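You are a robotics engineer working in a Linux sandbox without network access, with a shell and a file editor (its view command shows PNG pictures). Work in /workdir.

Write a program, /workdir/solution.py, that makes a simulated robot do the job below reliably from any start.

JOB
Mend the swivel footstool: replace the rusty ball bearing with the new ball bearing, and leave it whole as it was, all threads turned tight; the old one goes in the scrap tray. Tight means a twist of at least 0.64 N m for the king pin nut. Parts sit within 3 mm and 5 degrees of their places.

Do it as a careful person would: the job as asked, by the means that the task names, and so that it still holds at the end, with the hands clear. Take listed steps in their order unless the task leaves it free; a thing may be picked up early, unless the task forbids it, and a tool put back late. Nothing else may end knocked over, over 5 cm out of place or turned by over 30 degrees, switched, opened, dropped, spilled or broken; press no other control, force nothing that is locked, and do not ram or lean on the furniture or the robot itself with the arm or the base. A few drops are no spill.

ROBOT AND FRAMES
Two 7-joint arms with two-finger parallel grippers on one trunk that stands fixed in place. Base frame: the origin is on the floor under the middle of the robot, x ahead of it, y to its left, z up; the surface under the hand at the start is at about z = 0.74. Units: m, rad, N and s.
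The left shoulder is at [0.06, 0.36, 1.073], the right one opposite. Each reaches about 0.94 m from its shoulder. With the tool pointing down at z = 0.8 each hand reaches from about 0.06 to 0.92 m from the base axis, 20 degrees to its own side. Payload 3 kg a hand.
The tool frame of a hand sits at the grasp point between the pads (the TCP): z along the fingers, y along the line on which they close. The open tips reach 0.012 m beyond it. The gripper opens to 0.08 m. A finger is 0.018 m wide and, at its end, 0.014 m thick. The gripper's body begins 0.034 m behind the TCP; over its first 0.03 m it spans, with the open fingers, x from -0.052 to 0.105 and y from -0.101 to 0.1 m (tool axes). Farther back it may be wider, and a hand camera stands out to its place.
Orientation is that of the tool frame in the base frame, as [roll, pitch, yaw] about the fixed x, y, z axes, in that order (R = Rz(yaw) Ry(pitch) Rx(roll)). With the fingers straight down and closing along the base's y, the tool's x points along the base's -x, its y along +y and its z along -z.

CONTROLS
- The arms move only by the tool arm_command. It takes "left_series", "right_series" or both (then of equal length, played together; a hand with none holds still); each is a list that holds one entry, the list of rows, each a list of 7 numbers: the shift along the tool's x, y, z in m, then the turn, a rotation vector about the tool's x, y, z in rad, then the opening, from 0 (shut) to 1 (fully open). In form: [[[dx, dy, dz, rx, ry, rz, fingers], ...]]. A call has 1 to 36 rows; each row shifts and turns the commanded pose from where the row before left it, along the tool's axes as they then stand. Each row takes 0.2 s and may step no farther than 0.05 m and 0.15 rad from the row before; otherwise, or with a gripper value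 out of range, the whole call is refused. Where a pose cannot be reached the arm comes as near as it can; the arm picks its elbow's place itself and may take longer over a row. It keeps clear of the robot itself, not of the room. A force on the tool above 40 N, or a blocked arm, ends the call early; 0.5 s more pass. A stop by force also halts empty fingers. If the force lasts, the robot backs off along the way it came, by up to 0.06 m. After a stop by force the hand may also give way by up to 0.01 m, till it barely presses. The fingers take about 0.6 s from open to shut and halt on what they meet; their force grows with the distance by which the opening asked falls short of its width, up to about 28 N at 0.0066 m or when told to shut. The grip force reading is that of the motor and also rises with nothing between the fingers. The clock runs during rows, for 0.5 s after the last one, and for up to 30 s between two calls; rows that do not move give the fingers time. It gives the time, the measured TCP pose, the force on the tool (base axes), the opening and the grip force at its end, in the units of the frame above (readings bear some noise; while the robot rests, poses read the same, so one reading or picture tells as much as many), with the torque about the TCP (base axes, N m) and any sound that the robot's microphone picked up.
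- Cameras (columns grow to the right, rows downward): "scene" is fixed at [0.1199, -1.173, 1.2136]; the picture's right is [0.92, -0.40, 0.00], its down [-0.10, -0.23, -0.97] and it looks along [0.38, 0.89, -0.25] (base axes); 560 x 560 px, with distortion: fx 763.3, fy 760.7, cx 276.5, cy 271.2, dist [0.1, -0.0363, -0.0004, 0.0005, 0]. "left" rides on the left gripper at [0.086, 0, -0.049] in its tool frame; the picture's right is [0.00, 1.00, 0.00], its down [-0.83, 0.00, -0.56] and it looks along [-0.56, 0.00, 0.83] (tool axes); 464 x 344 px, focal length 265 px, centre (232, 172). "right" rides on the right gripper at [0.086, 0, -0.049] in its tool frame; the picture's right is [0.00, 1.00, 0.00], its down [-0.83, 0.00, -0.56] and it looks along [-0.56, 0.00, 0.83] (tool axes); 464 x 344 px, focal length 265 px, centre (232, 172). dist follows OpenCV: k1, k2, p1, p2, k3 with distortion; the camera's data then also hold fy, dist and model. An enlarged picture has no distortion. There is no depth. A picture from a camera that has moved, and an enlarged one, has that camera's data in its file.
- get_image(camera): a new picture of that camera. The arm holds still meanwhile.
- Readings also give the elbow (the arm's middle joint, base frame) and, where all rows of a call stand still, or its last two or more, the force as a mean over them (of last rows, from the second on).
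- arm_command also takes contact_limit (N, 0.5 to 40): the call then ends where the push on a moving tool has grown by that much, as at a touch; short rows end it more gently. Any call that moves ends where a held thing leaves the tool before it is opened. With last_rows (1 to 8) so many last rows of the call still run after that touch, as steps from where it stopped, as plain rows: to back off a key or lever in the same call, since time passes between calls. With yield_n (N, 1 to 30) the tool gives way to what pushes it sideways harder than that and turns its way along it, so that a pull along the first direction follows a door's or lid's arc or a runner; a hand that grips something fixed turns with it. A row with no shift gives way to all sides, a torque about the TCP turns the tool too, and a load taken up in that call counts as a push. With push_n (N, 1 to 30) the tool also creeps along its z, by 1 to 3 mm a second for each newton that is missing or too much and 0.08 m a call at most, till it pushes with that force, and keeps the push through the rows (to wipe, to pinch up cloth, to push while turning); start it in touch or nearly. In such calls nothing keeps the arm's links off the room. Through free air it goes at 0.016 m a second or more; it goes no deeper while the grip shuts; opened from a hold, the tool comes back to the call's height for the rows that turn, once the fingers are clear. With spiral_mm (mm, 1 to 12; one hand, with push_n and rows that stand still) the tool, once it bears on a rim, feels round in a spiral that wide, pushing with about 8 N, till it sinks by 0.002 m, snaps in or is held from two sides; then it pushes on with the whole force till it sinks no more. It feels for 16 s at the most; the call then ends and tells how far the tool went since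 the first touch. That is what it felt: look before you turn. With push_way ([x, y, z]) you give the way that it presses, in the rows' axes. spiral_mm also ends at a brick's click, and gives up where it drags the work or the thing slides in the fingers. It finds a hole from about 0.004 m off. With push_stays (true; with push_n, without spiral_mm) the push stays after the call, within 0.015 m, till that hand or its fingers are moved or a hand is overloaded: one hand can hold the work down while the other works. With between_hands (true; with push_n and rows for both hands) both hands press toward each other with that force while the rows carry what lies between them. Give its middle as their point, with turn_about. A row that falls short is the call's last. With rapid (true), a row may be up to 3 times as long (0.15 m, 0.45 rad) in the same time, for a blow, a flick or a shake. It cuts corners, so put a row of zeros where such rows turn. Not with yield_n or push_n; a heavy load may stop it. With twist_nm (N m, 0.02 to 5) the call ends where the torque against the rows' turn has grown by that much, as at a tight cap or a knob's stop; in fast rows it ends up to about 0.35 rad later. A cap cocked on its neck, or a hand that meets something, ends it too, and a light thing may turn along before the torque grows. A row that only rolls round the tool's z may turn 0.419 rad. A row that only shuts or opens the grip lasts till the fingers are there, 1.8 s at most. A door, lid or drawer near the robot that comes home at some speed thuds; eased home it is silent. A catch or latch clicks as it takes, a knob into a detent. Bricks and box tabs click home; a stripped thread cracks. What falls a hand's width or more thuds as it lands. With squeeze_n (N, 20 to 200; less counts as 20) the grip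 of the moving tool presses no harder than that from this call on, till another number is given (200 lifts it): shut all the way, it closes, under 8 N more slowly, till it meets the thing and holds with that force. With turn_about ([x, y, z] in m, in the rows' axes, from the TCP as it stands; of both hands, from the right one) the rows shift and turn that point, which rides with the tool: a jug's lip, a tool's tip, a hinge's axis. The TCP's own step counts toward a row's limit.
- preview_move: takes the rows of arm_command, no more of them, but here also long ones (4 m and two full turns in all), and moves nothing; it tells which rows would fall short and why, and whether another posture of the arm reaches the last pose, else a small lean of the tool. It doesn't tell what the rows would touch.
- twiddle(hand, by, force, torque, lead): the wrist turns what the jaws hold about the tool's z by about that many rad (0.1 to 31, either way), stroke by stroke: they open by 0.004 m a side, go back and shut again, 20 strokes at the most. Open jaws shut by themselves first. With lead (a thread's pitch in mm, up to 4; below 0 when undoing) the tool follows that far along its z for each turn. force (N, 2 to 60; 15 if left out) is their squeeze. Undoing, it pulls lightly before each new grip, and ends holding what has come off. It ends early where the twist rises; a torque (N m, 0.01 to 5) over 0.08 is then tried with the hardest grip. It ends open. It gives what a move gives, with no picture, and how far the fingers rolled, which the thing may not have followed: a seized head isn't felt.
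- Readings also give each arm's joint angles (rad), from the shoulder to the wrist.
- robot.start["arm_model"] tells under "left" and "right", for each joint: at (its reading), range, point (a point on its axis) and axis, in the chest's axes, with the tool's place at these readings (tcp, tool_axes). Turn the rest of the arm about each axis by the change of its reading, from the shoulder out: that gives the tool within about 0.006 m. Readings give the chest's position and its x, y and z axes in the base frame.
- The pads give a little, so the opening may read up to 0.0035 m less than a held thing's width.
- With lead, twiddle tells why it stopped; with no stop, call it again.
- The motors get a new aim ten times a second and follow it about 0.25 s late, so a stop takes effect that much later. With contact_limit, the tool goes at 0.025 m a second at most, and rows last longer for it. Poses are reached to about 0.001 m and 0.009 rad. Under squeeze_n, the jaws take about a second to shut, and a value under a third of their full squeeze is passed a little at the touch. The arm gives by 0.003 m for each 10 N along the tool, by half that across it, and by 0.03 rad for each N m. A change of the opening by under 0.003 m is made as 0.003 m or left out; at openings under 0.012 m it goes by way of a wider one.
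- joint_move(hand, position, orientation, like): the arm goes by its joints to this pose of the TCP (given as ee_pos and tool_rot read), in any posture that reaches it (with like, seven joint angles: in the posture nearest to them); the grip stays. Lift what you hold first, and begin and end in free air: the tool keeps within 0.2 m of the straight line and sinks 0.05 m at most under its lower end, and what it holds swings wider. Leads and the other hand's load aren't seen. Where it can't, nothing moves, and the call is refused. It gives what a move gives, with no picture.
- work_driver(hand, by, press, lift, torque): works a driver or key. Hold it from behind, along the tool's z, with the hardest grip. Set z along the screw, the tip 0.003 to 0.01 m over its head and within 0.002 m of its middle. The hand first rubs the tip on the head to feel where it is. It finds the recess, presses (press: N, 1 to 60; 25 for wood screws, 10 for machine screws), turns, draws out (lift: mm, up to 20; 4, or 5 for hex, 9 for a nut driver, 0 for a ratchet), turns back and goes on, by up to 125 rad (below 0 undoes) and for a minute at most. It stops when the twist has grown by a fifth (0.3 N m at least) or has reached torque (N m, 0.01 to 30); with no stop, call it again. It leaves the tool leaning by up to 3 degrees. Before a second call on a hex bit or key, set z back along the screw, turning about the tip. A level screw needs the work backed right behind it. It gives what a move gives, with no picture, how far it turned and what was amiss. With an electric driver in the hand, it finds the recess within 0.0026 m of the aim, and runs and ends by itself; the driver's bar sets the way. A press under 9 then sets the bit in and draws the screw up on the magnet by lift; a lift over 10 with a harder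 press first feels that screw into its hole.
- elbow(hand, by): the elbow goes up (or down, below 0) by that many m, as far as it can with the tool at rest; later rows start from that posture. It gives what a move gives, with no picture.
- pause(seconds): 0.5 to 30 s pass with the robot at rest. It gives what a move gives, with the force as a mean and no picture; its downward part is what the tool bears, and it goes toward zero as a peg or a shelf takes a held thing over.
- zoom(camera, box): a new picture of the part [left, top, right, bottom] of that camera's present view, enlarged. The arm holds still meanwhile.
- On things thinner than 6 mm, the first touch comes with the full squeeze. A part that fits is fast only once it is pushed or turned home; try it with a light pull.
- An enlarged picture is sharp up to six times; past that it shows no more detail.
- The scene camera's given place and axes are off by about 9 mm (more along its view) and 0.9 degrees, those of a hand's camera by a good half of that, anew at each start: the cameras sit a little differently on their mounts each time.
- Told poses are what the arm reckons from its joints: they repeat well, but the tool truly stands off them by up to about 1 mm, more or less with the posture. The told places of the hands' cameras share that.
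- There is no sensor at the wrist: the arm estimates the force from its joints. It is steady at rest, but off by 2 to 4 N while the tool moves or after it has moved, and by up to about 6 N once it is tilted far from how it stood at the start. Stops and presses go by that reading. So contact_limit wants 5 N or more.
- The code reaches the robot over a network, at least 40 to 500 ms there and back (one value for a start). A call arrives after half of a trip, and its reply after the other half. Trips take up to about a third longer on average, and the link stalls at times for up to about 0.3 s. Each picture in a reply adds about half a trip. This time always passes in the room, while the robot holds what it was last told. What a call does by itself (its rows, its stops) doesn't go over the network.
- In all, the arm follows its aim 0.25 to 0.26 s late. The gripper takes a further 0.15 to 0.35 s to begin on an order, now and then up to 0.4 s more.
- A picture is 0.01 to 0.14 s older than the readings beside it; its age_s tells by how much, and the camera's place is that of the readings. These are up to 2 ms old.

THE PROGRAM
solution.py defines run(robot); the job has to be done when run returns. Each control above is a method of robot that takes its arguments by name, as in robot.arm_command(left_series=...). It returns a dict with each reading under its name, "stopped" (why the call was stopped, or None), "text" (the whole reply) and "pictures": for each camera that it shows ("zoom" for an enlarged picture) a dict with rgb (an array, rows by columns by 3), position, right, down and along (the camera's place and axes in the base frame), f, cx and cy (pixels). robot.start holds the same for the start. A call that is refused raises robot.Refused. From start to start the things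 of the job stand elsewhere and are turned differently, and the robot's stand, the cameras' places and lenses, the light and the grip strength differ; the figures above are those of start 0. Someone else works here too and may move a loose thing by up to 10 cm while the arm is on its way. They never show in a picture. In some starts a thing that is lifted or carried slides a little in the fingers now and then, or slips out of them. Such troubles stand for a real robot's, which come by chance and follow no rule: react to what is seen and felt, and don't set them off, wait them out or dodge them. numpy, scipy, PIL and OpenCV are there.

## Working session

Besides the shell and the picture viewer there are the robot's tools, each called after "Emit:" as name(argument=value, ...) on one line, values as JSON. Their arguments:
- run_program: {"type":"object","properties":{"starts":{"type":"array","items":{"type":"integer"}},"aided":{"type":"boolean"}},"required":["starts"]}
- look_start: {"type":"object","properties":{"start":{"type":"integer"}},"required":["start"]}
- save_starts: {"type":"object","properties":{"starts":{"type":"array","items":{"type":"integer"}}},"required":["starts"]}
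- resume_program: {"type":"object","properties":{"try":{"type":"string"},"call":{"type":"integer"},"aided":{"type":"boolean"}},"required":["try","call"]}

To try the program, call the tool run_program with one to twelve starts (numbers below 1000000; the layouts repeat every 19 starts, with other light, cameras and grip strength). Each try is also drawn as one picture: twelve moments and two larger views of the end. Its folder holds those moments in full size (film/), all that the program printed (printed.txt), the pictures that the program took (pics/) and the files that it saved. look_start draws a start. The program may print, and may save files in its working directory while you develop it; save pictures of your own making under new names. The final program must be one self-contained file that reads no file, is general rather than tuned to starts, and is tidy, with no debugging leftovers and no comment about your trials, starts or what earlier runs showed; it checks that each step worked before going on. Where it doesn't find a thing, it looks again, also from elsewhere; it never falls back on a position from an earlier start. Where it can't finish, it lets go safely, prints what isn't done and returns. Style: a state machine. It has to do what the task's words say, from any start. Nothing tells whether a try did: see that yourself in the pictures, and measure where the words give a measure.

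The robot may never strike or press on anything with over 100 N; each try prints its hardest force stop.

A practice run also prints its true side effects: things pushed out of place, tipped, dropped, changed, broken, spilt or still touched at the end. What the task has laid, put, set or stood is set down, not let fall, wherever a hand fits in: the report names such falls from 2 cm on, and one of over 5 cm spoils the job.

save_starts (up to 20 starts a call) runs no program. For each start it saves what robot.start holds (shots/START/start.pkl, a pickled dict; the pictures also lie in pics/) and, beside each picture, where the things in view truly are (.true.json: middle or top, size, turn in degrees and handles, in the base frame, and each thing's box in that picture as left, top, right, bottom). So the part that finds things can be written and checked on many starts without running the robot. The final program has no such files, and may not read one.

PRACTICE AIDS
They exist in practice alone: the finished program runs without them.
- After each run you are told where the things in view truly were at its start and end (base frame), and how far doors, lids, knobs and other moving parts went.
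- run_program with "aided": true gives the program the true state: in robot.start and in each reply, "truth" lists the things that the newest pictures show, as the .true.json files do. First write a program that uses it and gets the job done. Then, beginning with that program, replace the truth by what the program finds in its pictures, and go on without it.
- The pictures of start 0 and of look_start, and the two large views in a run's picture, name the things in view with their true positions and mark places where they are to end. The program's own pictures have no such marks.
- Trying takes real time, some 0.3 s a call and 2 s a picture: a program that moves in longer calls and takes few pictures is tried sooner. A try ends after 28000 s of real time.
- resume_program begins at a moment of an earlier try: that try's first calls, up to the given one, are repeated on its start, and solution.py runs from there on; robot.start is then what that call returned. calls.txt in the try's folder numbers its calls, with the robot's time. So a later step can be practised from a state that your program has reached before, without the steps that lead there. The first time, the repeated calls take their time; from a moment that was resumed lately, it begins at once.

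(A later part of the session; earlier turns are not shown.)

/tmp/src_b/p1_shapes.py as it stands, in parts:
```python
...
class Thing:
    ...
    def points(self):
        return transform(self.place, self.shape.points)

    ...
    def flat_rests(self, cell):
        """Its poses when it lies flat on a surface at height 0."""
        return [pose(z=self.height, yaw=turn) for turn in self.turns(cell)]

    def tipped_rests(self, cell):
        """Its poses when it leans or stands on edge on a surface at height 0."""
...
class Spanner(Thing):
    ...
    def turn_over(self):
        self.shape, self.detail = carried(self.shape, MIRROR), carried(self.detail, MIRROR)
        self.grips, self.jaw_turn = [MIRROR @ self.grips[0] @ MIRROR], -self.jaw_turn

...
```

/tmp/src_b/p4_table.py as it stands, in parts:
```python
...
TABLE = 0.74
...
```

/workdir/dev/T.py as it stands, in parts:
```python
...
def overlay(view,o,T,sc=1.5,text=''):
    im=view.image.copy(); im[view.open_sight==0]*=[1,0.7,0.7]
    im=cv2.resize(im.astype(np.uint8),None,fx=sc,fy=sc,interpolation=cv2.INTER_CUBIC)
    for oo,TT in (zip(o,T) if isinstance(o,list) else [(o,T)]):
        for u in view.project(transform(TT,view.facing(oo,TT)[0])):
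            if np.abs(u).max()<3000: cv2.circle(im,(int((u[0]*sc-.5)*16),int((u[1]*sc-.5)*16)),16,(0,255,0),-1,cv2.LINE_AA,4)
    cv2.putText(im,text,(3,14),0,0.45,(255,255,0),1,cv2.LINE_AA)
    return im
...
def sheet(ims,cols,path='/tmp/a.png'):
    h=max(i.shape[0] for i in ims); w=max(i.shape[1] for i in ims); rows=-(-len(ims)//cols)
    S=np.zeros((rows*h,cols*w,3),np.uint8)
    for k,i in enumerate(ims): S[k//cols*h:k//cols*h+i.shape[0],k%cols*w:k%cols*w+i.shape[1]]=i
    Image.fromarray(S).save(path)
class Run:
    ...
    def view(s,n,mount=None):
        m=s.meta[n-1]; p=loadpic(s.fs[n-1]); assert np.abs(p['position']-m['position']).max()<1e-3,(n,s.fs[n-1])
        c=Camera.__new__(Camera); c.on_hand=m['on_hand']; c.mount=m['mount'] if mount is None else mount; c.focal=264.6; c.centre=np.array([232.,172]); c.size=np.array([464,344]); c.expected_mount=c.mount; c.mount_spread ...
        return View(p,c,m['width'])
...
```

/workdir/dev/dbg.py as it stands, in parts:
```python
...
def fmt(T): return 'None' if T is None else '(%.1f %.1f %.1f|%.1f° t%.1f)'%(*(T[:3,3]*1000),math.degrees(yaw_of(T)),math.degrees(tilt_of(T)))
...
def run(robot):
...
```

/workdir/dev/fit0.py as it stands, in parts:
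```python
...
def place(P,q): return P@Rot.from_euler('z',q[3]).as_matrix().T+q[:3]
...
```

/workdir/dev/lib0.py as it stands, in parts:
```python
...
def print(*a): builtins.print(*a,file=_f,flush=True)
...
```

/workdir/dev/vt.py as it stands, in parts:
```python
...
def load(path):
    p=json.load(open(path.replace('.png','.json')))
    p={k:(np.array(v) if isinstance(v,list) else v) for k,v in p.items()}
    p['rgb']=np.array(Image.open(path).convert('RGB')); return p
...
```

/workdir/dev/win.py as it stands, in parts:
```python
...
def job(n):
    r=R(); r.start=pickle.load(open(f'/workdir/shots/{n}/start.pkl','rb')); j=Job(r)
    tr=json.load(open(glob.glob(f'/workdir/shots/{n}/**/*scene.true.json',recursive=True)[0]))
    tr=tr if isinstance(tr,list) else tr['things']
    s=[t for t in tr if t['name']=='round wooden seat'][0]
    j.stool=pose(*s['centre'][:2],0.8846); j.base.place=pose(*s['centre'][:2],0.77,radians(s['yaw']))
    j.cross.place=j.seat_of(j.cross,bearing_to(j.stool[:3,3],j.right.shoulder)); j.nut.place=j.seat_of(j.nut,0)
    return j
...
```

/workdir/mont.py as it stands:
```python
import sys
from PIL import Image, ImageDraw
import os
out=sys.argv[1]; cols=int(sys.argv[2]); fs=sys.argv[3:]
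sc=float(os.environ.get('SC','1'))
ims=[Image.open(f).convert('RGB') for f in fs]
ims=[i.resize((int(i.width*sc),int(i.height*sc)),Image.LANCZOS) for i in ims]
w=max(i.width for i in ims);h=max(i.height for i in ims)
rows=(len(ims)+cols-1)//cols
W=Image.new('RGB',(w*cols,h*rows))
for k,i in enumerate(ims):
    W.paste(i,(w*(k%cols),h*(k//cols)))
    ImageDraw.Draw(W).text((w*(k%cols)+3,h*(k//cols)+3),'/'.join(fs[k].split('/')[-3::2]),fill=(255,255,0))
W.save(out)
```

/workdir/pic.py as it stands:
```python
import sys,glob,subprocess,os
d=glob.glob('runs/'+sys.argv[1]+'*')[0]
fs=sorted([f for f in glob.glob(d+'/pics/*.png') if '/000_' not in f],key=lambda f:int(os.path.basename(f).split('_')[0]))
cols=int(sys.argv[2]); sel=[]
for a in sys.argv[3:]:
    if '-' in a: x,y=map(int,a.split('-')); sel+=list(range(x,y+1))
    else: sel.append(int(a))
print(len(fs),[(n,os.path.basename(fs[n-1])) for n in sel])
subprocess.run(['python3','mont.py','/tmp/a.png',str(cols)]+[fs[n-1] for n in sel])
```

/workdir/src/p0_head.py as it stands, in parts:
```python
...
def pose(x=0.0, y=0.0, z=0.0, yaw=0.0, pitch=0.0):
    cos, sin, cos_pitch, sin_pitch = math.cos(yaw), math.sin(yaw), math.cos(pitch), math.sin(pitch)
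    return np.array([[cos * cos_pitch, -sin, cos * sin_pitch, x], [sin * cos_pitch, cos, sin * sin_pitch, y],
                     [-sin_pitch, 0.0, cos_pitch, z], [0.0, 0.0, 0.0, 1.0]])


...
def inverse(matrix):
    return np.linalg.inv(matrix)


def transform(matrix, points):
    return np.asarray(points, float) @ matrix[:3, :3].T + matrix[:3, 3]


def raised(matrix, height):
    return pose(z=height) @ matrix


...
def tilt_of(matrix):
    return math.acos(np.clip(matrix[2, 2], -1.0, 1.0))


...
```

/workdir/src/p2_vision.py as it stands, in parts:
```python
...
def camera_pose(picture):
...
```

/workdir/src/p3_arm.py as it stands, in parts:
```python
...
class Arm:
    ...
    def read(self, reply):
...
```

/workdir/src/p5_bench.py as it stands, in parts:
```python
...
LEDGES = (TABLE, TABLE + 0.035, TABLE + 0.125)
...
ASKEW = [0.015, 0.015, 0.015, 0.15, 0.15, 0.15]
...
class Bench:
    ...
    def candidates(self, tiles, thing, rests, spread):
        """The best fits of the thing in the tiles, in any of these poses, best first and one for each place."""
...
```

View /tmp/a.png

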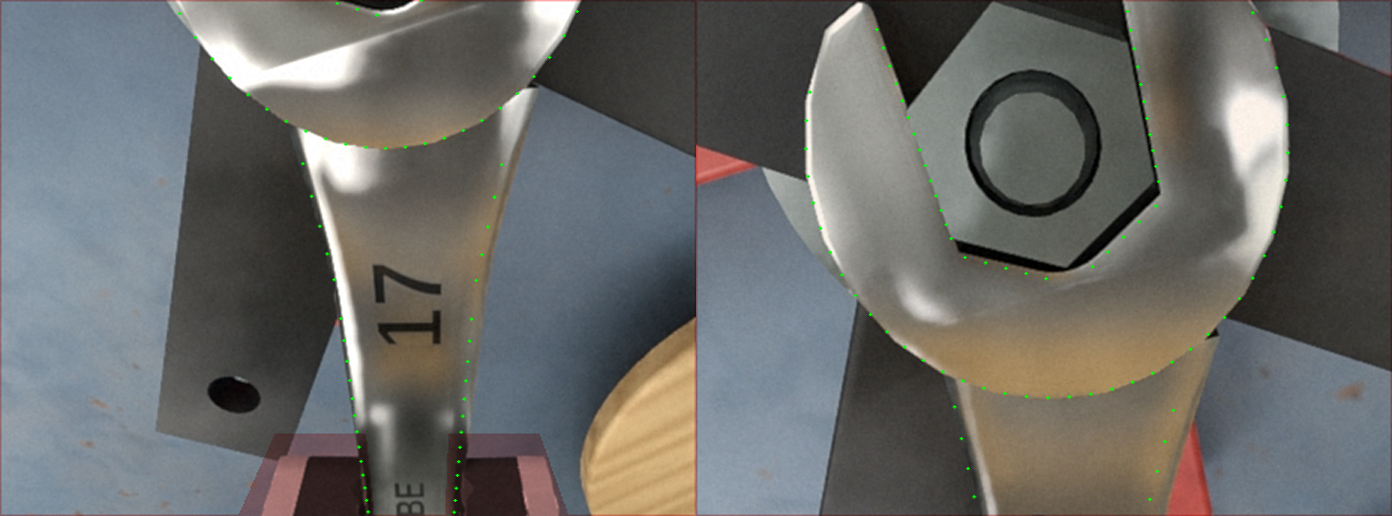

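```bash
cd /workdir && cat > /tmp/t1.py <<'EOF'
exec(open('/workdir/dev/T.py').read())
fs=[f'/workdir/shots/{n}/start.pkl' for n in sorted(int(x) for x in os.listdir('/workdir/shots'))]+sorted(glob.glob('/workdir/runs/03[2-5]*/start.pkl'))
for f in fs:
    s=pickle.load(open(f,'rb')); out=[]
    for hand in ('left','right'):
        H=np.eye(4); H[:3,:3]=Rotation.from_euler('xyz',s[hand+'_tool_rot']).as_matrix()@np.diag([-1,1,-1]); H[:3,3]=s[hand+'_ee_pos']
        p=s['pictures'][hand]; T=inverse(H)@camera_pose(p)
        lo=T[:3,2]; a=math.degrees(math.atan2(lo[0],-lo[2])); half=math.degrees(math.atan(p['cy']/p['f']))
        out.append('%s %s look %.1f f %.0f %s sees from %.0f'%(hand,np.round(T[:3,3]*1000,1),a,p['f'],p['rgb'].shape[:2],-T[0,3]*1000-54*math.tan(radians(a-half))))
    print(f.split('/')[-2],*out)
EOF
python3 /tmp/t1.py; grep -h calibrated runs/03[2-5]*/log.txt | cut -c1-150
```

```text
0 left [-84.4   1.3  49. ] look 34.3 f 265 (344, 464) sees from 83 right [-86.5   0.6  48.2] look 34.3 f 265 (344, 464) sees from 85
1 left [-87.7   0.8  49.1] look 34.1 f 265 (344, 464) sees from 87 right [-85.9  -0.7  48.4] look 34.1 f 265 (344, 464) sees from 85
2 left [-86.1  -0.7  48.2] look 34.3 f 265 (344, 464) sees from 85 right [-85.7  -0.1  48.4] look 34.3 f 265 (344, 464) sees from 84
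3 left [-86.7   1.3  49. ] look 34.2 f 265 (344, 464) sees from 86 right [-86.2  -0.1  48.5] look 34.3 f 265 (344, 464) sees from 85
4 left [-86.8  -1.5  49. ] look 34.2 f 265 (344, 464) sees from 86 right [-85.8  -0.   48.4] look 34.2 f 265 (344, 464) sees from 85
5 left [-86.5  -1.5  49. ] look 34.1 f 265 (344, 464) sees from 85 right [-85.7  -0.1  48.4] look 34.1 f 265 (344, 464) sees from 85
6 left [-87.5   0.1  49.3] look 34.2 f 265 (344, 464) sees from 86 right [-85.8  -0.5  48.7] look 34.2 f 265 (344, 464) sees from 85
7 left [-86.7   1.   49.2] look 34.2 f 265 (344, 464) sees from 86 right [-86.3   0.   48.4] look 34.3 f 265 (344, 464) sees from 85
8 left [-86.9  -1.1  49.1] look 34.2 f 265 (344, 464) sees from 86 right [-86.8   0.1  47.7] look 34.2 f 265 (344, 464) sees from 86
9 left [-87.7   0.   49.5] look 34.3 f 265 (344, 464) sees from 86 right [-83.4  -0.5  44.9] look 34.4 f 265 (344, 464) sees from 82
10 left [-84.8  -0.6  49.3] look 34.1 f 265 (344, 464) sees from 84 right [-86.1   0.6  48.6] look 34.2 f 265 (344, 464) sees from 85
11 left [-85.6   2.1  49.2] look 34.2 f 265 (344, 464) sees from 84 right [-86.4   0.1  48.2] look 34.3 f 265 (344, 464) sees from 85
12 left [-86.4   1.5  49.1] look 34.4 f 265 (344, 464) sees from 85 right [-86.2  -0.2  48.6] look 34.3 f 265 (344, 464) sees from 85
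13 left [-84.3  -0.6  49.2] look 34.2 f 265 (344, 464) sees from 83 right [-85.9   0.2  48.4] look 34.2 f 265 (344, 464) sees from 85
14 left [-85.4  -1.3  49. ] look 34.3 f 265 (344, 464) sees from 84 right [-85.7   0.3  48.3] look 34.2 f 265 (344, 464) sees from 85
15 left [-85.4  -1.3  49.2] look 34.2 f 265 (344, 464) sees from 84 right [-85.7   0.   48.3] look 34.2 f 265 (344, 464) sees from 85
16 left [-87.3  -0.9  48.9] look 34.1 f 265 (344, 464) sees from 86 right [-85.9  -0.4  48.7] look 34.1 f 265 (344, 464) sees from 85
17 left [-87.8  -0.1  49.3] look 34.2 f 265 (344, 464) sees from 87 right [-86.   -0.2  48.1] look 34.2 f 265 (344, 464) sees from 85
18 left [-87.2  -0.7  49.1] look 34.2 f 265 (344, 464) sees from 86 right [-84.7  -0.2  47.2] look 34.2 f 265 (344, 464) sees from 84
032_start20 left [-85.4  -1.1  44.6] look 34.2 f 265 (344, 464) sees from 84 right [-85.7  -0.   48.6] look 34.1 f 265 (344, 464) sees from 85
032_start21 left [-84.    0.6  49.2] look 34.2 f 265 (344, 464) sees from 83 right [-86.1   0.3  48.4] look 34.2 f 265 (344, 464) sees from 85
032_start22 left [-85.9  -1.4  49.2] look 34.3 f 265 (344, 464) sees from 85 right [-85.7   0.2  48.5] look 34.3 f 265 (344, 464) sees from 85
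032_start23 left [-87.1   1.4  49.1] look 34.3 f 265 (344, 464) sees from 86 right [-86.2  -0.5  48.6] look 34.2 f 265 (344, 464) sees from 85
032_start24 left [-85.   -1.2  49. ] look 34.3 f 265 (344, 464) sees from 84 right [-82.7   0.2  43.9] look 34.3 f 265 (344, 464) sees from 82
032_start25 left [-86.2  -1.9  49.4] look 34.2 f 265 (344, 464) sees from 85 right [-85.6   0.3  48.3] look 34.3 f 265 (344, 464) sees from 84
032_start26 left [-87.7   0.   49.1] look 34.1 f 265 (344, 464) sees from 87 right [-85.9  -0.2  48.7] look 34.2 f 265 (344, 464) sees from 85
032_start27 left [-87.6  -0.2  49.4] look 34.2 f 265 (344, 464) sees from 86 right [-85.9  -0.2  48.5] look 34.2 f 265 (344, 464) sees from 85
032_start29 left [-88.5   1.2  48.6] look 34.2 f 265 (344, 464) sees from 87 right [-86.1  -0.6  48.3] look 34.2 f 265 (344, 464) sees from 85
032_start34 left [-87.2   0.4  49. ] look 34.1 f 265 (344, 464) sees from 86 right [-85.9  -0.3  48.6] look 34.1 f 265 (344, 464) sees from 85
032_start36 left [-87.6   0.3  49.2] look 34.2 f 265 (344, 464) sees from 87 right [-85.9  -0.3  48.4] look 34.2 f 265 (344, 464) sees from 85
032_start37 left [-87.4  -1.5  49. ] look 34.3 f 265 (344, 464) sees from 86 right [-85.6  -0.3  48.3] look 34.2 f 265 (344, 464) sees from 84
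034_start2 left [-86.1  -0.7  48.2] look 34.3 f 265 (344, 464) sees from 85 right [-85.7  -0.1  48.4] look 34.3 f 265 (344, 464) sees from 84
034_start20 left [-85.4  -1.1  44.6] look 34.2 f 265 (344, 464) sees from 84 right [-85.7  -0.   48.6] look 34.1 f 265 (344, 464) sees from 85
034_start27 left [-87.6  -0.2  49.4] look 34.2 f 265 (344, 464) sees from 86 right [-85.9  -0.2  48.5] look 34.2 f 265 (344, 464) sees from 85
034_start29 left [-88.5   1.2  48.6] look 34.2 f 265 (344, 464) sees from 87 right [-86.1  -0.6  48.3] look 34.2 f 265 (344, 464) sees from 85
035_start2 left [-86.1  -0.7  48.2] look 34.3 f 265 (344, 464) sees from 85 right [-85.7  -0.1  48.4] look 34.3 f 265 (344, 464) sees from 84
035_start20 left [-85.4  -1.1  44.6] look 34.2 f 265 (344, 464) sees from 84 right [-85.7  -0.   48.6] look 34.1 f 265 (344, 464) sees from 85
035_start27 left [-87.6  -0.2  49.4] look 34.2 f 265 (344, 464) sees from 86 right [-85.9  -0.2  48.5] look 34.2 f 265 (344, 464) sees from 85
035_start29 left [-88.5   1.2  48.6] look 34.2 f 265 (344, 464) sees from 87 right [-86.1  -0.6  48.3] look 34.2 f 265 (344, 464) sees from 85
  67.5 p23 calibrated left [  0.08   7.34 -17.16  -5.21   1.36  -5.54] (571.8 245.4 908.7|4.3° t0.1) [0.87, 0.93, 0.77, 0.98, 0.93, 0.84]
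 142.9 p35 calibrated left [ -0.41   8.38 -18.17  -5.56   3.82  -5.86] (572.0 245.4 885.1|4.4° t0.1) [0.83, 0.99, 1.0, 0.97, 0.91, 0.89, 0.88]
 174.2 p42 calibrated right [-2.12 -2.85  6.82  1.32  7.15 -6.85] (595.8 -123.3 746.5|-85.2° t0.2) [0.84, 0.93, 0.86, 0.81, 0.88, 0.8]
  67.2 p23 calibrated left [ -2.77   1.06   2.6  -10.26  -5.45   5.65] (786.7 167.2 909.1|-20.0° t0.1) [1.0, 1.0, 1.0, 0.98, 1.0, 1.0]
 139.2 p34 calibrated left [-3.73  1.72  1.92 -9.33  0.1  -2.47] (786.8 167.2 884.8|40.6° t0.1) [0.79, 0.91, 0.86, 0.82, 0.93, 1.0]
 170.4 p41 calibrated right [ 2.02  2.11  3.44 -1.22  2.99  0.58] (579.3 -287.5 746.4|-75.8° t0.1) [0.9, 0.95, 0.93, 0.91, 0.91, 0.82]
  54.4 p23 calibrated left [-6.37 -3.75  2.97  8.58  3.02 -3.8 ] (606.0 279.0 909.1|-7.5° t0.1) [0.99, 0.98, 1.0, 1.0, 1.0, 0.97]
 116.1 p35 calibrated left [-6.38 -2.85  2.07  9.89  4.39  0.34] (606.2 279.1 885.0|52.3° t0.0) [0.88, 0.91, 0.98, 0.99, 0.92, 0.98, 1.0]
 589.8 p75 calibrated right [-0.36 -2.25 -8.07 -5.51  1.34  3.78] (431.6 -39.8 749.6|-49.9° t0.0) [0.98, 1.0, 0.99, 0.99, 1.0, 1.0]
  68.4 p23 calibrated left [  1.92  -2.03   4.    10.86 -10.73   9.12] (675.5 191.1 909.0|-86.3° t0.0) [1.0, 1.0, 0.99, 0.99, 1.0, 0.99]
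 149.8 p35 calibrated left [ 0.62 -1.55  3.25 10.74 -3.36 -6.26] (675.5 191.2 884.7|34.7° t0.1) [0.98, 0.83, 0.99, 0.99, 0.94, 0.73, 1.0]
 183.2 p42 calibrated right [-3.55 -3.43 -0.78  1.09  0.35  1.71] (660.6 -291.9 746.4|-56.7° t0.0) [0.99, 0.95, 0.99, 1.0, 0.93, 0.98]
  80.4 p35 calibrated left [ -1.63  -3.32  -6.64   3.89 -11.72   4.13] (770.6 298.2 908.9|-82.7° t0.1) [1.0, 0.9, 0.99, 1.0, 0.94, 0.99]
 152.0 p47 calibrated left [-2.28 -2.87 -7.21  3.9  -9.26 -5.56] (770.5 298.2 884.4|37.9° t0.1) [0.91, 0.41, 0.98, 0.97, 0.94, 0.79, 0.5]
 183.6 p54 calibrated right [ -0.91   4.46 -18.35  -8.03   5.25   2.76] (636.1 -173.7 746.1|-79.6° t0.2) [0.91, 0.92, 0.87, 0.87, 0.91, 0.81]
  55.1 p23 calibrated left [-2.19 -2.23 -0.4   5.41 -9.47  0.49] (578.5 330.2 909.0|-44.0° t0.1) [1.0, 0.99, 1.0, 1.0, 0.93, 0.83]
 119.2 p35 calibrated left [-2.54 -1.76 -0.91  5.59 -7.68 -3.68] (578.4 330.0 884.7|16.3° t0.0) [0.99, 0.99, 0.85, 0.95, 0.9, 0.94, 0.6]
 145.9 p42 calibrated right [-4.01  0.89 -2.94  4.2  10.62  1.01] (528.6 -97.1 746.4|-79.3° t0.1) [0.91, 0.95, 0.84, 0.87, 0.94, 0.76]
  79.1 p23 calibrated left [ 0.8   0.09  0.08 -1.41  8.94 -3.91] (583.3 173.3 909.0|-19.3° t0.2) [1.0, 0.87, 0.94, 1.0, 0.87, 0.91]
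 185.0 p37 calibrated left [ 1.11  0.52 -0.1  -0.66  6.7   1.83] (583.2 173.3 884.3|40.3° t0.1) [0.95, 0.99, 0.9, 0.98, 0.9, 0.93, 0.99]
 220.0 p44 calibrated right [ 0.52  5.46  1.7  -1.81  5.52 -1.21] (584.7 -302.5 746.4|-86.7° t0.2) [0.91, 0.94, 0.89, 0.83, 0.89, 0.84]
  54.0 p23 calibrated left [  2.4    4.22 -11.06  -5.57   1.98   1.47] (586.2 229.8 908.7|-42.6° t0.3) [0.91, 1.0, 0.99, 0.83, 0.93, 1.0]
 118.0 p35 calibrated left [  2.71   5.32 -11.26  -1.56   0.46   6.72] (586.4 230.2 884.0|17.1° t0.1) [0.96, 0.98, 1.0, 0.71, 0.93, 0.94, 0.84]
 145.0 p42 calibrated right [ -2.72   1.89  -7.71   0.96  -4.91 -10.04] (521.6 -194.1 746.3|-81.5° t0.2) [0.87, 0.89, 0.83, 0.89, 0.92, 0.81]
  59.1 p23 calibrated left [ 2.19  7.43  7.55 -4.82  1.56 -5.83] (638.9 353.0 909.1|-120.6° t0.0) [0.99, 1.0, 1.0, 0.97, 0.99, 0.99]
 126.0 p35 calibrated left [ 2.35  7.89  6.77 -5.8   1.68 -6.37] (638.9 353.1 884.9|-0.6° t0.1) [0.96, 0.89, 0.98, 1.0, 0.86, 0.92, 0.98]
 586.0 p68 calibrated right [-3.99  2.07  7.06 -7.78  5.99 -8.02] (461.7 -131.9 750.1|-50.8° t0.0) [1.0, 1.0, 1.0, 1.0, 0.99, 1.0]
  74.4 p23 calibrated left [-6.34 -2.09  3.58 -0.58 -1.82 -4.4 ] (795.7 281.7 909.0|12.5° t0.2) [1.0, 1.0, 0.89, 1.0, 0.85, 0.84]
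 153.0 p34 calibrated left [-6.1  -1.28  2.83  0.53 -2.44  0.06] (795.7 281.9 885.0|12.3° t0.1) [0.83, 1.0, 0.99, 0.93, 0.92, 0.93]
 190.2 p41 calibrated right [ -0.5   -2.79  -2.16   1.01  13.44 -14.87] (619.8 -141.4 746.4|-93.9° t0.2) [0.94, 0.86, 0.91, 0.81, 0.91, 0.91]
  72.2 p23 calibrated left [ 0.77 -1.23 -9.29 -1.32 -2.13 -6.7 ] (717.1 365.0 908.9|-68.1° t0.2) [1.0, 1.0, 1.0, 1.0, 0.99, 1.0]
 153.4 p35 calibrated left [  0.78  -0.16 -10.4    1.63  -2.81  -4.33] (717.1 365.2 884.7|51.7° t0.1) [0.84, 0.99, 0.97, 0.96, 0.94, 1.0, 0.97]
  74.1 p23 calibrated left [-6.81  1.   -8.85  5.13 -1.8  -3.19] (797.7 236.0 908.9|-5.9° t0.0) [0.99, 0.99, 0.98, 1.0, 0.99, 1.0]
 151.8 p34 calibrated left [ -6.29   2.35 -10.28   7.07  -4.49   0.85] (797.8 236.0 885.5|53.8° t0.1) [0.96, 0.98, 0.97, 0.93, 0.87, 0.99]
 184.7 p41 calibrated right [ 1.95 -1.47 -8.62 -9.65 -0.29 -4.55] (630.1 -283.6 746.3|-83.2° t0.1) [0.91, 0.94, 0.86, 0.83, 0.93, 0.81]
  60.4 p25 calibrated right [  1.95  -1.56   7.27   4.9    0.11 -12.93] (579.9 -287.9 746.5|-75.8° t0.1) [0.93, 0.96, 0.95, 0.9, 0.91, 0.85]
  85.7 p36 calibrated left [ -0.81  -1.95 -13.59  -9.41  -0.81   3.91] (784.5 166.0 908.9|-19.8° t0.1) [1.0, 0.95, 1.0, 1.0, 0.99, 0.9]
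 152.3 p51 calibrated left [ -1.6   -0.8  -15.22  -8.8    3.13  -2.19] (784.3 166.0 885.4|40.7° t0.1) [0.93, 0.86, 0.98, 0.99, 0.9, 1.0]
  64.1 p22 calibrated right [-1.75 -2.78  6.47  1.39  2.88  2.  ] (595.0 -123.4 746.5|-85.8° t0.2) [0.91, 0.89, 0.88, 0.86, 0.9, 0.84]
  92.4 p33 calibrated left [  0.45   7.23 -17.16  -5.83  -0.31  -4.88] (572.0 245.4 908.7|4.2° t0.1) [0.91, 0.96, 0.88, 0.96, 0.97, 0.94]
 159.7 p49 calibrated left [  0.09   8.23 -18.1   -5.53   1.82  -7.54] (572.1 245.4 885.0|4.4° t0.1) [0.94, 0.97, 0.91, 0.97, 0.91, 0.94, 0.88]
  53.6 p26 calibrated right [-2.2   2.55 -8.06  3.27 -7.59 -7.36] (521.2 -194.0 746.3|-81.8° t0.1) [0.91, 0.88, 0.85, 0.87, 0.91, 0.8]
  76.1 p37 calibrated left [  2.1    4.65 -11.16  -3.49   3.78  -0.24] (586.3 229.8 908.8|-42.5° t0.3) [0.6, 1.0, 1.0, 0.82, 0.97, 1.0]
 137.7 p54 calibrated left [  2.6    4.94 -11.36  -3.7    1.21   9.93] (586.6 230.1 883.9|16.9° t0.1) [0.85, 0.63, 1.0, 1.0, 0.94, 0.93, 0.97]
  61.0 p29 calibrated right [-3.76  1.39  8.23 -6.62  2.33 -0.77] (537.5 -67.9 746.5|-117.3° t0.1) [0.99, 0.96, 0.99, 0.94, 0.91, 1.0]
  85.2 p40 calibrated left [ 2.7   7.33  7.49 -5.17 -1.59 -2.98] (638.8 352.9 909.0|-120.8° t0.1) [1.0, 0.99, 0.83, 0.99, 0.83, 0.92]
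 151.8 p60 calibrated left [ 2.38  7.93  7.15 -5.12  0.65 -1.87] (638.8 353.0 884.8|-0.9° t0.1) [0.82, 0.66, 1.0, 0.95, 0.87, 0.93, 0.98]
```

```bash
cd /workdir && sed -n '/STATE return_spanner/,$p' runs/035_start27/log.txt | grep -vE "ELBOW|MOVING|other way" | cut -c1-170 | head -90
```

```text
(no output)
```

```bash
cd /workdir && python3 pic.py 035_start27 4 218-233 >/dev/null 2>&1; ls runs/035_start27 runs/032_start20 | head -80 | tr '\n' ' '
```

```text
runs/032_start20: calls.txt film film.png log.txt meta.pkl pics printed.txt solution.py start.pkl state_0.pkl state_138.pkl state_175.pkl state_205.pkl state_218.pkl state_229.pkl state_249.pkl state_267.pkl state_284.pkl state_294.pkl state_328.pkl state_34.pkl state_352.pkl state_376.pkl state_400.pkl state_425.pkl state_441.pkl state_455.pkl state_465.pkl state_476.pkl state_49.pkl state_510.pkl state_515.pkl state_70.pkl state_93.pkl  runs/035_start27: calls.txt film film.png log.txt meta.pkl pics printed.txt solution.py start.pkl state_0.pkl state_121.pkl state_154.pkl state_200.pkl state_210.pkl state_278.pkl state_330.pkl state_356.pkl state_366.pkl state_37.pkl state_380.pkl state_384.pkl state_386.pkl state_408.pkl state_427.pkl state_435.pkl state_472.pkl state_50.pkl state_502.pkl state_528.pkl state_571.pkl state_592.pkl state_595.pkl state_606.pkl state_616.pkl state_626.pkl state_635.pkl state_683.pkl state_685.pkl state_70.pkl state_705.pkl state_774.pkl state_92.pkl 
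```

View /tmp/a.png

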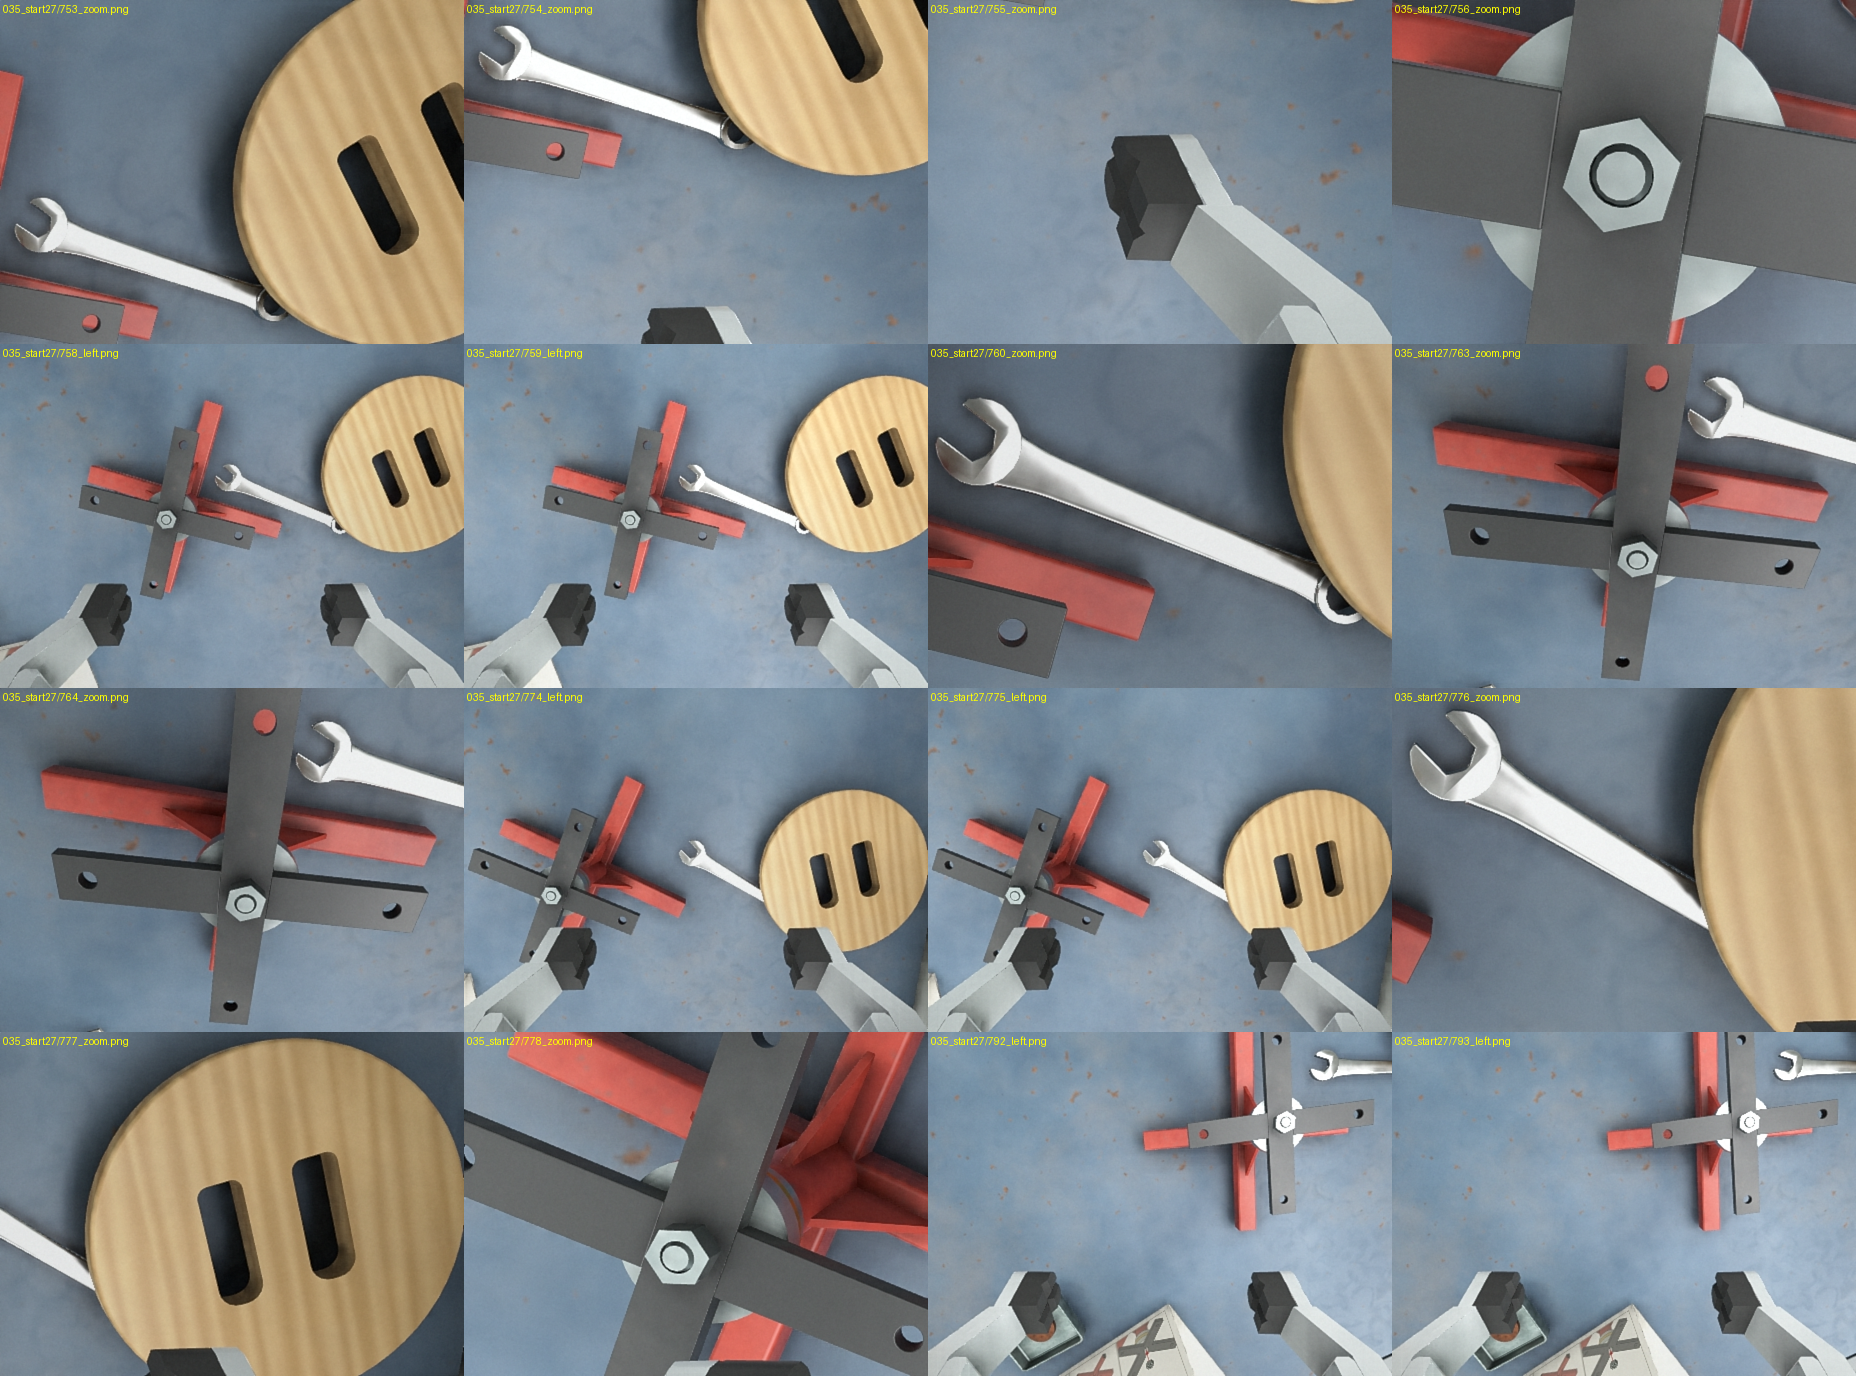

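```bash
cd /workdir && awk '$1>1100' runs/035_start27/log.txt | grep -vE "ELBOW|MOVING" | cut -c1-170 | head -100; grep -nE "candidate|sight.*spanner" runs/032_start20/log.txt | tail -20 | cut -c1-170
```

```text
1105.0 p203 twists [0.   0.05 0.61 0.82 0.88 0.85 0.88 1.32 1.27] to 18.9° right [ 0.1  2.8 31.4] widths [0.  0.  0.2 0.2 0.2 0.4 0.4 0.4]
1106.3 p203 eased 0.0175 [ 0.2  1.5 -2.1] [-0.06 -0.04  0.01]
1106.3 p205 grip spanner (-82.1 -3.6 -5.0|179.7° t1.5) q1.00 slide [ 0.2 -0.7 -0. ] 0.8° w 0.0175 TRUE(616 323 882 -118.0° tilt 1)
1122.3 p207 sight left nut (569.3 237.7 883.2|-1.6° t0.0) q0.09 off [-2.1 -2.5 -0. ] 
1122.3 p208 sight left nut (569.2 232.3 883.3|6.7° t0.0) q0.14 off [-2.2 -8.   0.2] TRUE(538 224 880 119.0° tilt 0)
1122.3 p208 SETBACK the nut is not where it was 
1122.3 p208 STATE recover call 683 real 2097 rss 124
1124.5 p208 left STOP stopped in row 3 (left hand): the held thing left the tool; the commanded pose is now the measured one (551.3 285.4 938.5|58.7° t0.6) [-3.5  2.2 -2.
1124.5 p208 SETBACK the spanner slipped out of the fingers 
1124.5 p208 STATE recover call 685 real 2103 rss 124
1128.2 p210 sight left nut (565.3 240.6 883.8|36.5° t0.1) q0.10 off [-6.1  0.3 -0.1] TRUE(538 224 880 118.0° tilt 0)
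1130.0 p220 candidate nut (535.4 223.9 884.2|-2.0° t0.1) q0.90
1130.0 p221 sight left nut (535.4 223.8 882.9|-1.8° t0.1) q0.98 off [-0.  -0.2 -1.3] TRUE(538 224 880 118.0° tilt 0)
1132.8 p223 candidate spanner (509.4 286.6 748.2|-122.9° t0.8) q0.45
1132.8 p224 other way spanner 0.80 against 0.56
1132.8 p224 sight left spanner (507.9 286.9 748.5|-120.9° t1.2) q0.80 off [-1.6  0.3  0.3] TRUE(559 365 745 -121.0° tilt 179)
1132.8 p224 STATE tidy call 705 real 2125 rss 125
1132.8 p224 STATE tighten_nut call 705 real 2125 rss 125
1138.2 p226 sight left cross (535.5 223.3 875.5|66.7° t0.5) q0.90 off [ 0.1 -0.4  0.6] TRUE(538 223 871 -23.0° tilt 0)
1138.2 p226 drag spanner (507.9 286.9 746.4|-120.9° t0.0) left (553.9 370.9 759.0|-88.7° t0.0) [ 0. 80. -0.]
1146.5 p226 pressed (554.2 372.0 758.5|-88.4° t0.4) [-2.   1.3 -1.5]
1152.6 p226 dragged (555.8 450.0 758.4|-88.8° t0.4) [-3.3 -3.9  8.7]
1161.6 p228 candidate spanner (510.3 363.2 748.4|-121.1° t0.5) q0.65
1161.6 p229 other way spanner 0.52 against 0.73
1161.6 p229 sight left spanner (510.1 363.2 748.0|-120.6° t1.0) q0.73 off [-0.2  0.  -0.4] TRUE(561 442 745 -121.0° tilt 179)
1161.6 p229 candidate spanner (616.4 601.9 777.7|14.9° t2.4) q0.44
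1161.6 p230 sight left spanner (615.7 603.3 775.9|15.1° t4.2) q0.31 off [-0.7  1.4 -1.8] TRUE(561 442 745 -121.0° tilt 179)
1161.6 p230 candidate spanner (582.5 321.6 731.7|91.4° t1.6) q0.31
1161.6 p230 candidate spanner (519.9 78.7 746.7|-97.1° t114.7) q0.80
1161.6 p231 other way spanner 0.82 against 0.83
1161.6 p231 sight left spanner (521.2 85.0 749.0|-99.8° t114.6) q0.83 off [1.3 6.3 2.2] TRUE(561 442 745 -121.0° tilt 179)
1161.6 p231 drag spanner (521.2 85.0 749.0|-99.8° t114.6) right (535.5 104.8 752.6|104.3° t18.0) [28.98 -7.76 -0.  ]
1198.9 p231 pressed (536.0 104.3 754.2|104.4° t18.1) [ 0.6 -1.1 -1.2]
1200.1 p231 right STOP stopped in row 4 (right hand): the force on the tool passed its limit at 40 N (the readings are from after the stop); the commanded pose is now the
1200.1 p231 dragged (538.8 104.2 754.4|104.3° t18.1) [ 1.2 -0.1 -0.8]
1212.2 p233 candidate spanner (714.3 -166.0 750.8|-86.0° t0.7) q0.36
1212.2 p233 candidate spanner (553.1 211.7 750.7|-17.7° t0.2) q0.34
1212.2 p233 candidate spanner (643.3 203.5 747.7|-24.9° t0.3) q0.30
1212.2 p233 candidate spanner (713.7 -10.8 749.0|88.3° t63.1) q0.88
1212.2 p234 other way spanner 0.88 against 0.94
1212.2 p234 sight left spanner (717.4 -27.8 744.2|95.4° t62.9) q0.94 off [  3.7 -17.   -4.9] 
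1212.2 p234 drag spanner (717.4 -27.8 744.2|95.4° t62.9) right (719.1 -94.9 765.4|21.9° t0.0) [40.   69.28 -0.  ]
1257.0 p236 candidate spanner (930.8 -34.2 760.0|-11.8° t0.4) q0.31
1257.0 p236 candidate spanner (685.5 162.0 735.4|-27.5° t1.0) q0.29
1257.0 p236 candidate spanner (599.0 406.1 767.0|66.0° t1.4) q0.29
1257.0 p236 candidate spanner (888.1 13.2 750.8|1.9° t104.4) q0.78
1257.0 p237 other way spanner 0.68 against 0.69
1257.0 p237 sight left spanner (896.3 10.9 741.6|6.3° t104.5) q0.69 off [ 8.2 -2.3 -9.2] 
1257.0 p237 drag spanner (896.3 10.9 741.6|6.3° t104.5) left (801.0 7.7 765.4|-25.4° t18.0) [-15.    25.98  -0.  ]
1293.2 p239 candidate spanner (754.7 -175.1 762.6|-94.5° t0.8) q0.35
1293.2 p239 candidate spanner (510.2 289.2 735.3|141.7° t1.1) q0.30
1293.2 p239 candidate spanner (475.5 118.3 749.4|-111.3° t0.4) q0.29
1293.2 p239 candidate spanner (774.1 -167.7 747.4|-93.5° t61.5) q0.77
1293.2 p240 other way spanner 0.68 against 0.71
1293.2 p240 sight left spanner (774.6 -176.2 745.9|-95.7° t61.6) q0.71 off [ 0.5 -8.5 -1.5] 
1293.2 p240 drag spanner (774.6 -176.2 745.9|-95.7° t61.6) right (783.1 -109.9 750.7|19.1° t0.0) [-20.71  77.27  -0.  ]
1328.4 p240 pressed (783.0 -109.7 763.8|19.1° t0.3) [ 2.6 -0.9 -0.3]
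1334.6 p240 dragged (764.3 -34.6 752.2|19.2° t0.5) [ 0.9 -9.4  9. ]
1342.1 p241 candidate spanner (532.1 294.9 743.3|67.6° t1.1) q0.33
1342.1 p241 candidate spanner (804.9 -262.7 752.4|-84.5° t1.0) q0.32
1342.1 p241 candidate spanner (535.9 310.0 736.3|126.3° t0.4) q0.22
1342.1 p241 candidate spanner (798.6 -272.4 730.8|-117.2° t57.6) q0.94
1342.1 p242 other way spanner 0.84 against 0.86
1342.1 p242 sight right spanner (798.2 -280.9 731.0|-117.6° t57.5) q0.86 off [-0.3 -8.5  0.2] TRUE(561 442 745 -121.0° tilt 179)
1342.1 p242 STUCK the spanner is out of reach
1342.1 p242 STATE finish call 774 real 2445 rss 128
1367.4 p242 FINISH ['the nut is not tightened', 'the spanner is not back in its place', 'the seat is not back on']
1367.4 p242 END real 2451
266:1269.5 p169 sight left spanner (563.7 381.5 745.4|89.2° t0.5) q0.34 off [-5.4 -0.2 -1. ] 
267:1269.5 p170 sight left spanner (449.5 482.7 749.3|-162.2° t0.6) q0.31 off [ 2.5 -0.4  2.9] 
268:1269.5 p171 sight left spanner (658.6 544.4 749.5|58.1° t0.1) q0.19 off [ 4.7 -8.   3.1] 
269:1269.5 p172 sight left spanner (611.3 549.1 741.8|22.6° t0.7) q0.27 off [-2.1 10.7 -4.6] 
270:1278.5 p174 sight right spanner (514.6 8.2 745.7|-9.8° t1.2) q0.39 off [ 0.4  1.1 -0.7] TRUE(428 14 756 -11.0° tilt 90)
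271:1278.5 p175 sight right spanner (338.0 33.7 746.3|172.6° t1.4) q0.36 off [-2.9 11.7 -0.1] TRUE(428 14 756 -11.0° tilt 90)
272:1278.5 p176 sight right spanner (367.4 29.7 744.2|173.6° t0.2) q0.30 off [ 8.1  1.8 -2.2] TRUE(428 14 756 -11.0° tilt 90)
273:1278.5 p177 sight right spanner (507.4 -14.9 738.5|-16.1° t1.0) q0.33 off [ 1.3  6.1 -7.9] TRUE(428 14 756 -11.0° tilt 90)
274:1284.2 p179 sight right spanner (778.2 -91.7 747.0|-97.0° t1.1) q0.28 off [ 1.2 -1.   0.6] 
275:1284.2 p180 sight right spanner (801.6 -79.5 753.4|92.0° t0.2) q0.30 off [-10.5  10.6   7. ] 
276:1284.2 p181 sight right spanner (809.9 -220.1 758.5|-86.2° t0.8) q0.32 off [-10.3 -10.2  12.1] 
277:1284.2 p182 sight right spanner (815.9 -98.3 742.4|83.1° t0.5) q0.25 off [-8.7 -8.9 -4. ] 
278:1297.5 p184 sight left spanner (516.9 -12.7 747.4|-15.0° t0.2) q0.45 off [-3.4 -1.   1. ] TRUE(428 14 756 -11.0° tilt 90)
279:1297.5 p185 sight left spanner (517.6 -13.5 745.9|-14.4° t1.2) q0.45 off [-0.8 11.  -0.5] TRUE(428 14 756 -11.0° tilt 90)
280:1297.5 p186 sight left spanner (466.7 243.6 735.6|-179.0° t0.3) q0.31 off [  5.   -6.4 -10.8] TRUE(428 14 756 -11.0° tilt 90)
281:1297.5 p187 sight left spanner (346.3 35.1 747.7|162.2° t0.3) q0.32 off [-11.2  -8.9   1.3] TRUE(428 14 756 -11.0° tilt 90)
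282:1303.0 p189 sight left spanner (560.0 398.6 744.7|-121.1° t0.4) q0.20 off [-8.1  3.6 -1.7] TRUE(428 14 756 -11.0° tilt 90)
283:1303.0 p190 sight left spanner (559.8 286.7 747.2|94.5° t0.1) q0.30 off [-6.1 -0.7  0.8] TRUE(428 14 756 -11.0° tilt 90)
284:1303.0 p191 sight left spanner (456.8 441.6 749.0|123.3° t0.1) q0.18 off [ 7.5 -1.3  2.6] TRUE(428 14 756 -11.0° tilt 90)
285:1303.0 p192 sight left spanner (550.7 441.1 749.7|-0.4° t0.4) q0.26 off [-1.2 -0.7  3.3] TRUE(428 14 756 -11.0° tilt 90)
```

```bash
cd /workdir && cat > dev/fp.py <<'EOF'
exec(open('/workdir/dev/win.py').read().split("if __name__")[0])
class FA:
    def __init__(s,v): s.v=v; s.camera=v.camera
    def look(s,*a): return s.v
def cosine(v,thing,place):
    mid=transform(place,thing.shape.points.mean(0)); e=v.pose()[:3,3]-mid
    return e@place[:3,2]/np.linalg.norm(e)
def cands(run,n,name,flip=False,top=4):
    j=job(1); thing=getattr(j,name); v=run.view(n); arm=FA(v)
    if flip: thing.turn_over()
    tiles,cell=list(j.tiles(arm,thing)),2.5*thing.cell
    flat=thing.flat_rests(cell)
    rests=[raised(rest, ledge) for ledge in LEDGES for rest in flat + thing.tipped_rests(cell) if ledge == TABLE or tilt_of(rest) < radians(20)]
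    fits=j.candidates(tiles,thing,rests,ASKEW)[:top]
    for f in fits: print('  p%d'%n,fmt(f.place),'mid',np.round(1000*transform(f.place,thing.shape.points.mean(0))),'q%.2f cos %.2f low %.1f'%(f.quality,cosine(v,thing,f.place),1000*(transform(f.place,thing.shape.points)[:,2].min()-TABLE)),flush=True)
    return v,thing,fits
if __name__=='__main__':
    r=Run('/workdir/runs/'+sys.argv[1]); ims=[]
    for n in map(int,sys.argv[2:]):
        v,t,fits=cands(r,n,'spanner')
        ims.append(overlay(v,[t.shape]*len(fits[:2]),[f.place for f in fits[:2]],1.3,str(n)))
    sheet(ims,3,'/tmp/%s.png'%sys.argv[1])
EOF
python3 - <<'EOF'
import pickle
for r in ('032_start20','035_start27'):
    m=pickle.load(open(f'/workdir/runs/{r}/meta.pkl','rb'))
    print(r,[(x['n'],x['side'][0],any(t['name']=='spanner' for t in x['truth'])) for x in m if x['f']<270 and x['n']>100])
EOF
```

```text
032_start20 [(108, 'l', True), (113, 'l', True), (118, 'l', True), (123, 'r', True), (128, 'l', True), (133, 'r', True), (138, 'r', True), (143, 'l', False), (148, 'l', False), (153, 'r', True), (158, 'r', True), (163, 'l', False), (168, 'l', False), (173, 'r', True), (178, 'r', False), (183, 'l', True), (188, 'l', True)]
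035_start27 [(150, 'l', False), (151, 'l', False), (178, 'r', False), (182, 'l', True), (222, 'l', True), (223, 'l', True), (227, 'l', True), (228, 'l', True), (232, 'l', False), (233, 'l', False), (235, 'l', False), (236, 'l', False), (238, 'l', False), (239, 'l', False), (241, 'r', True)]
```

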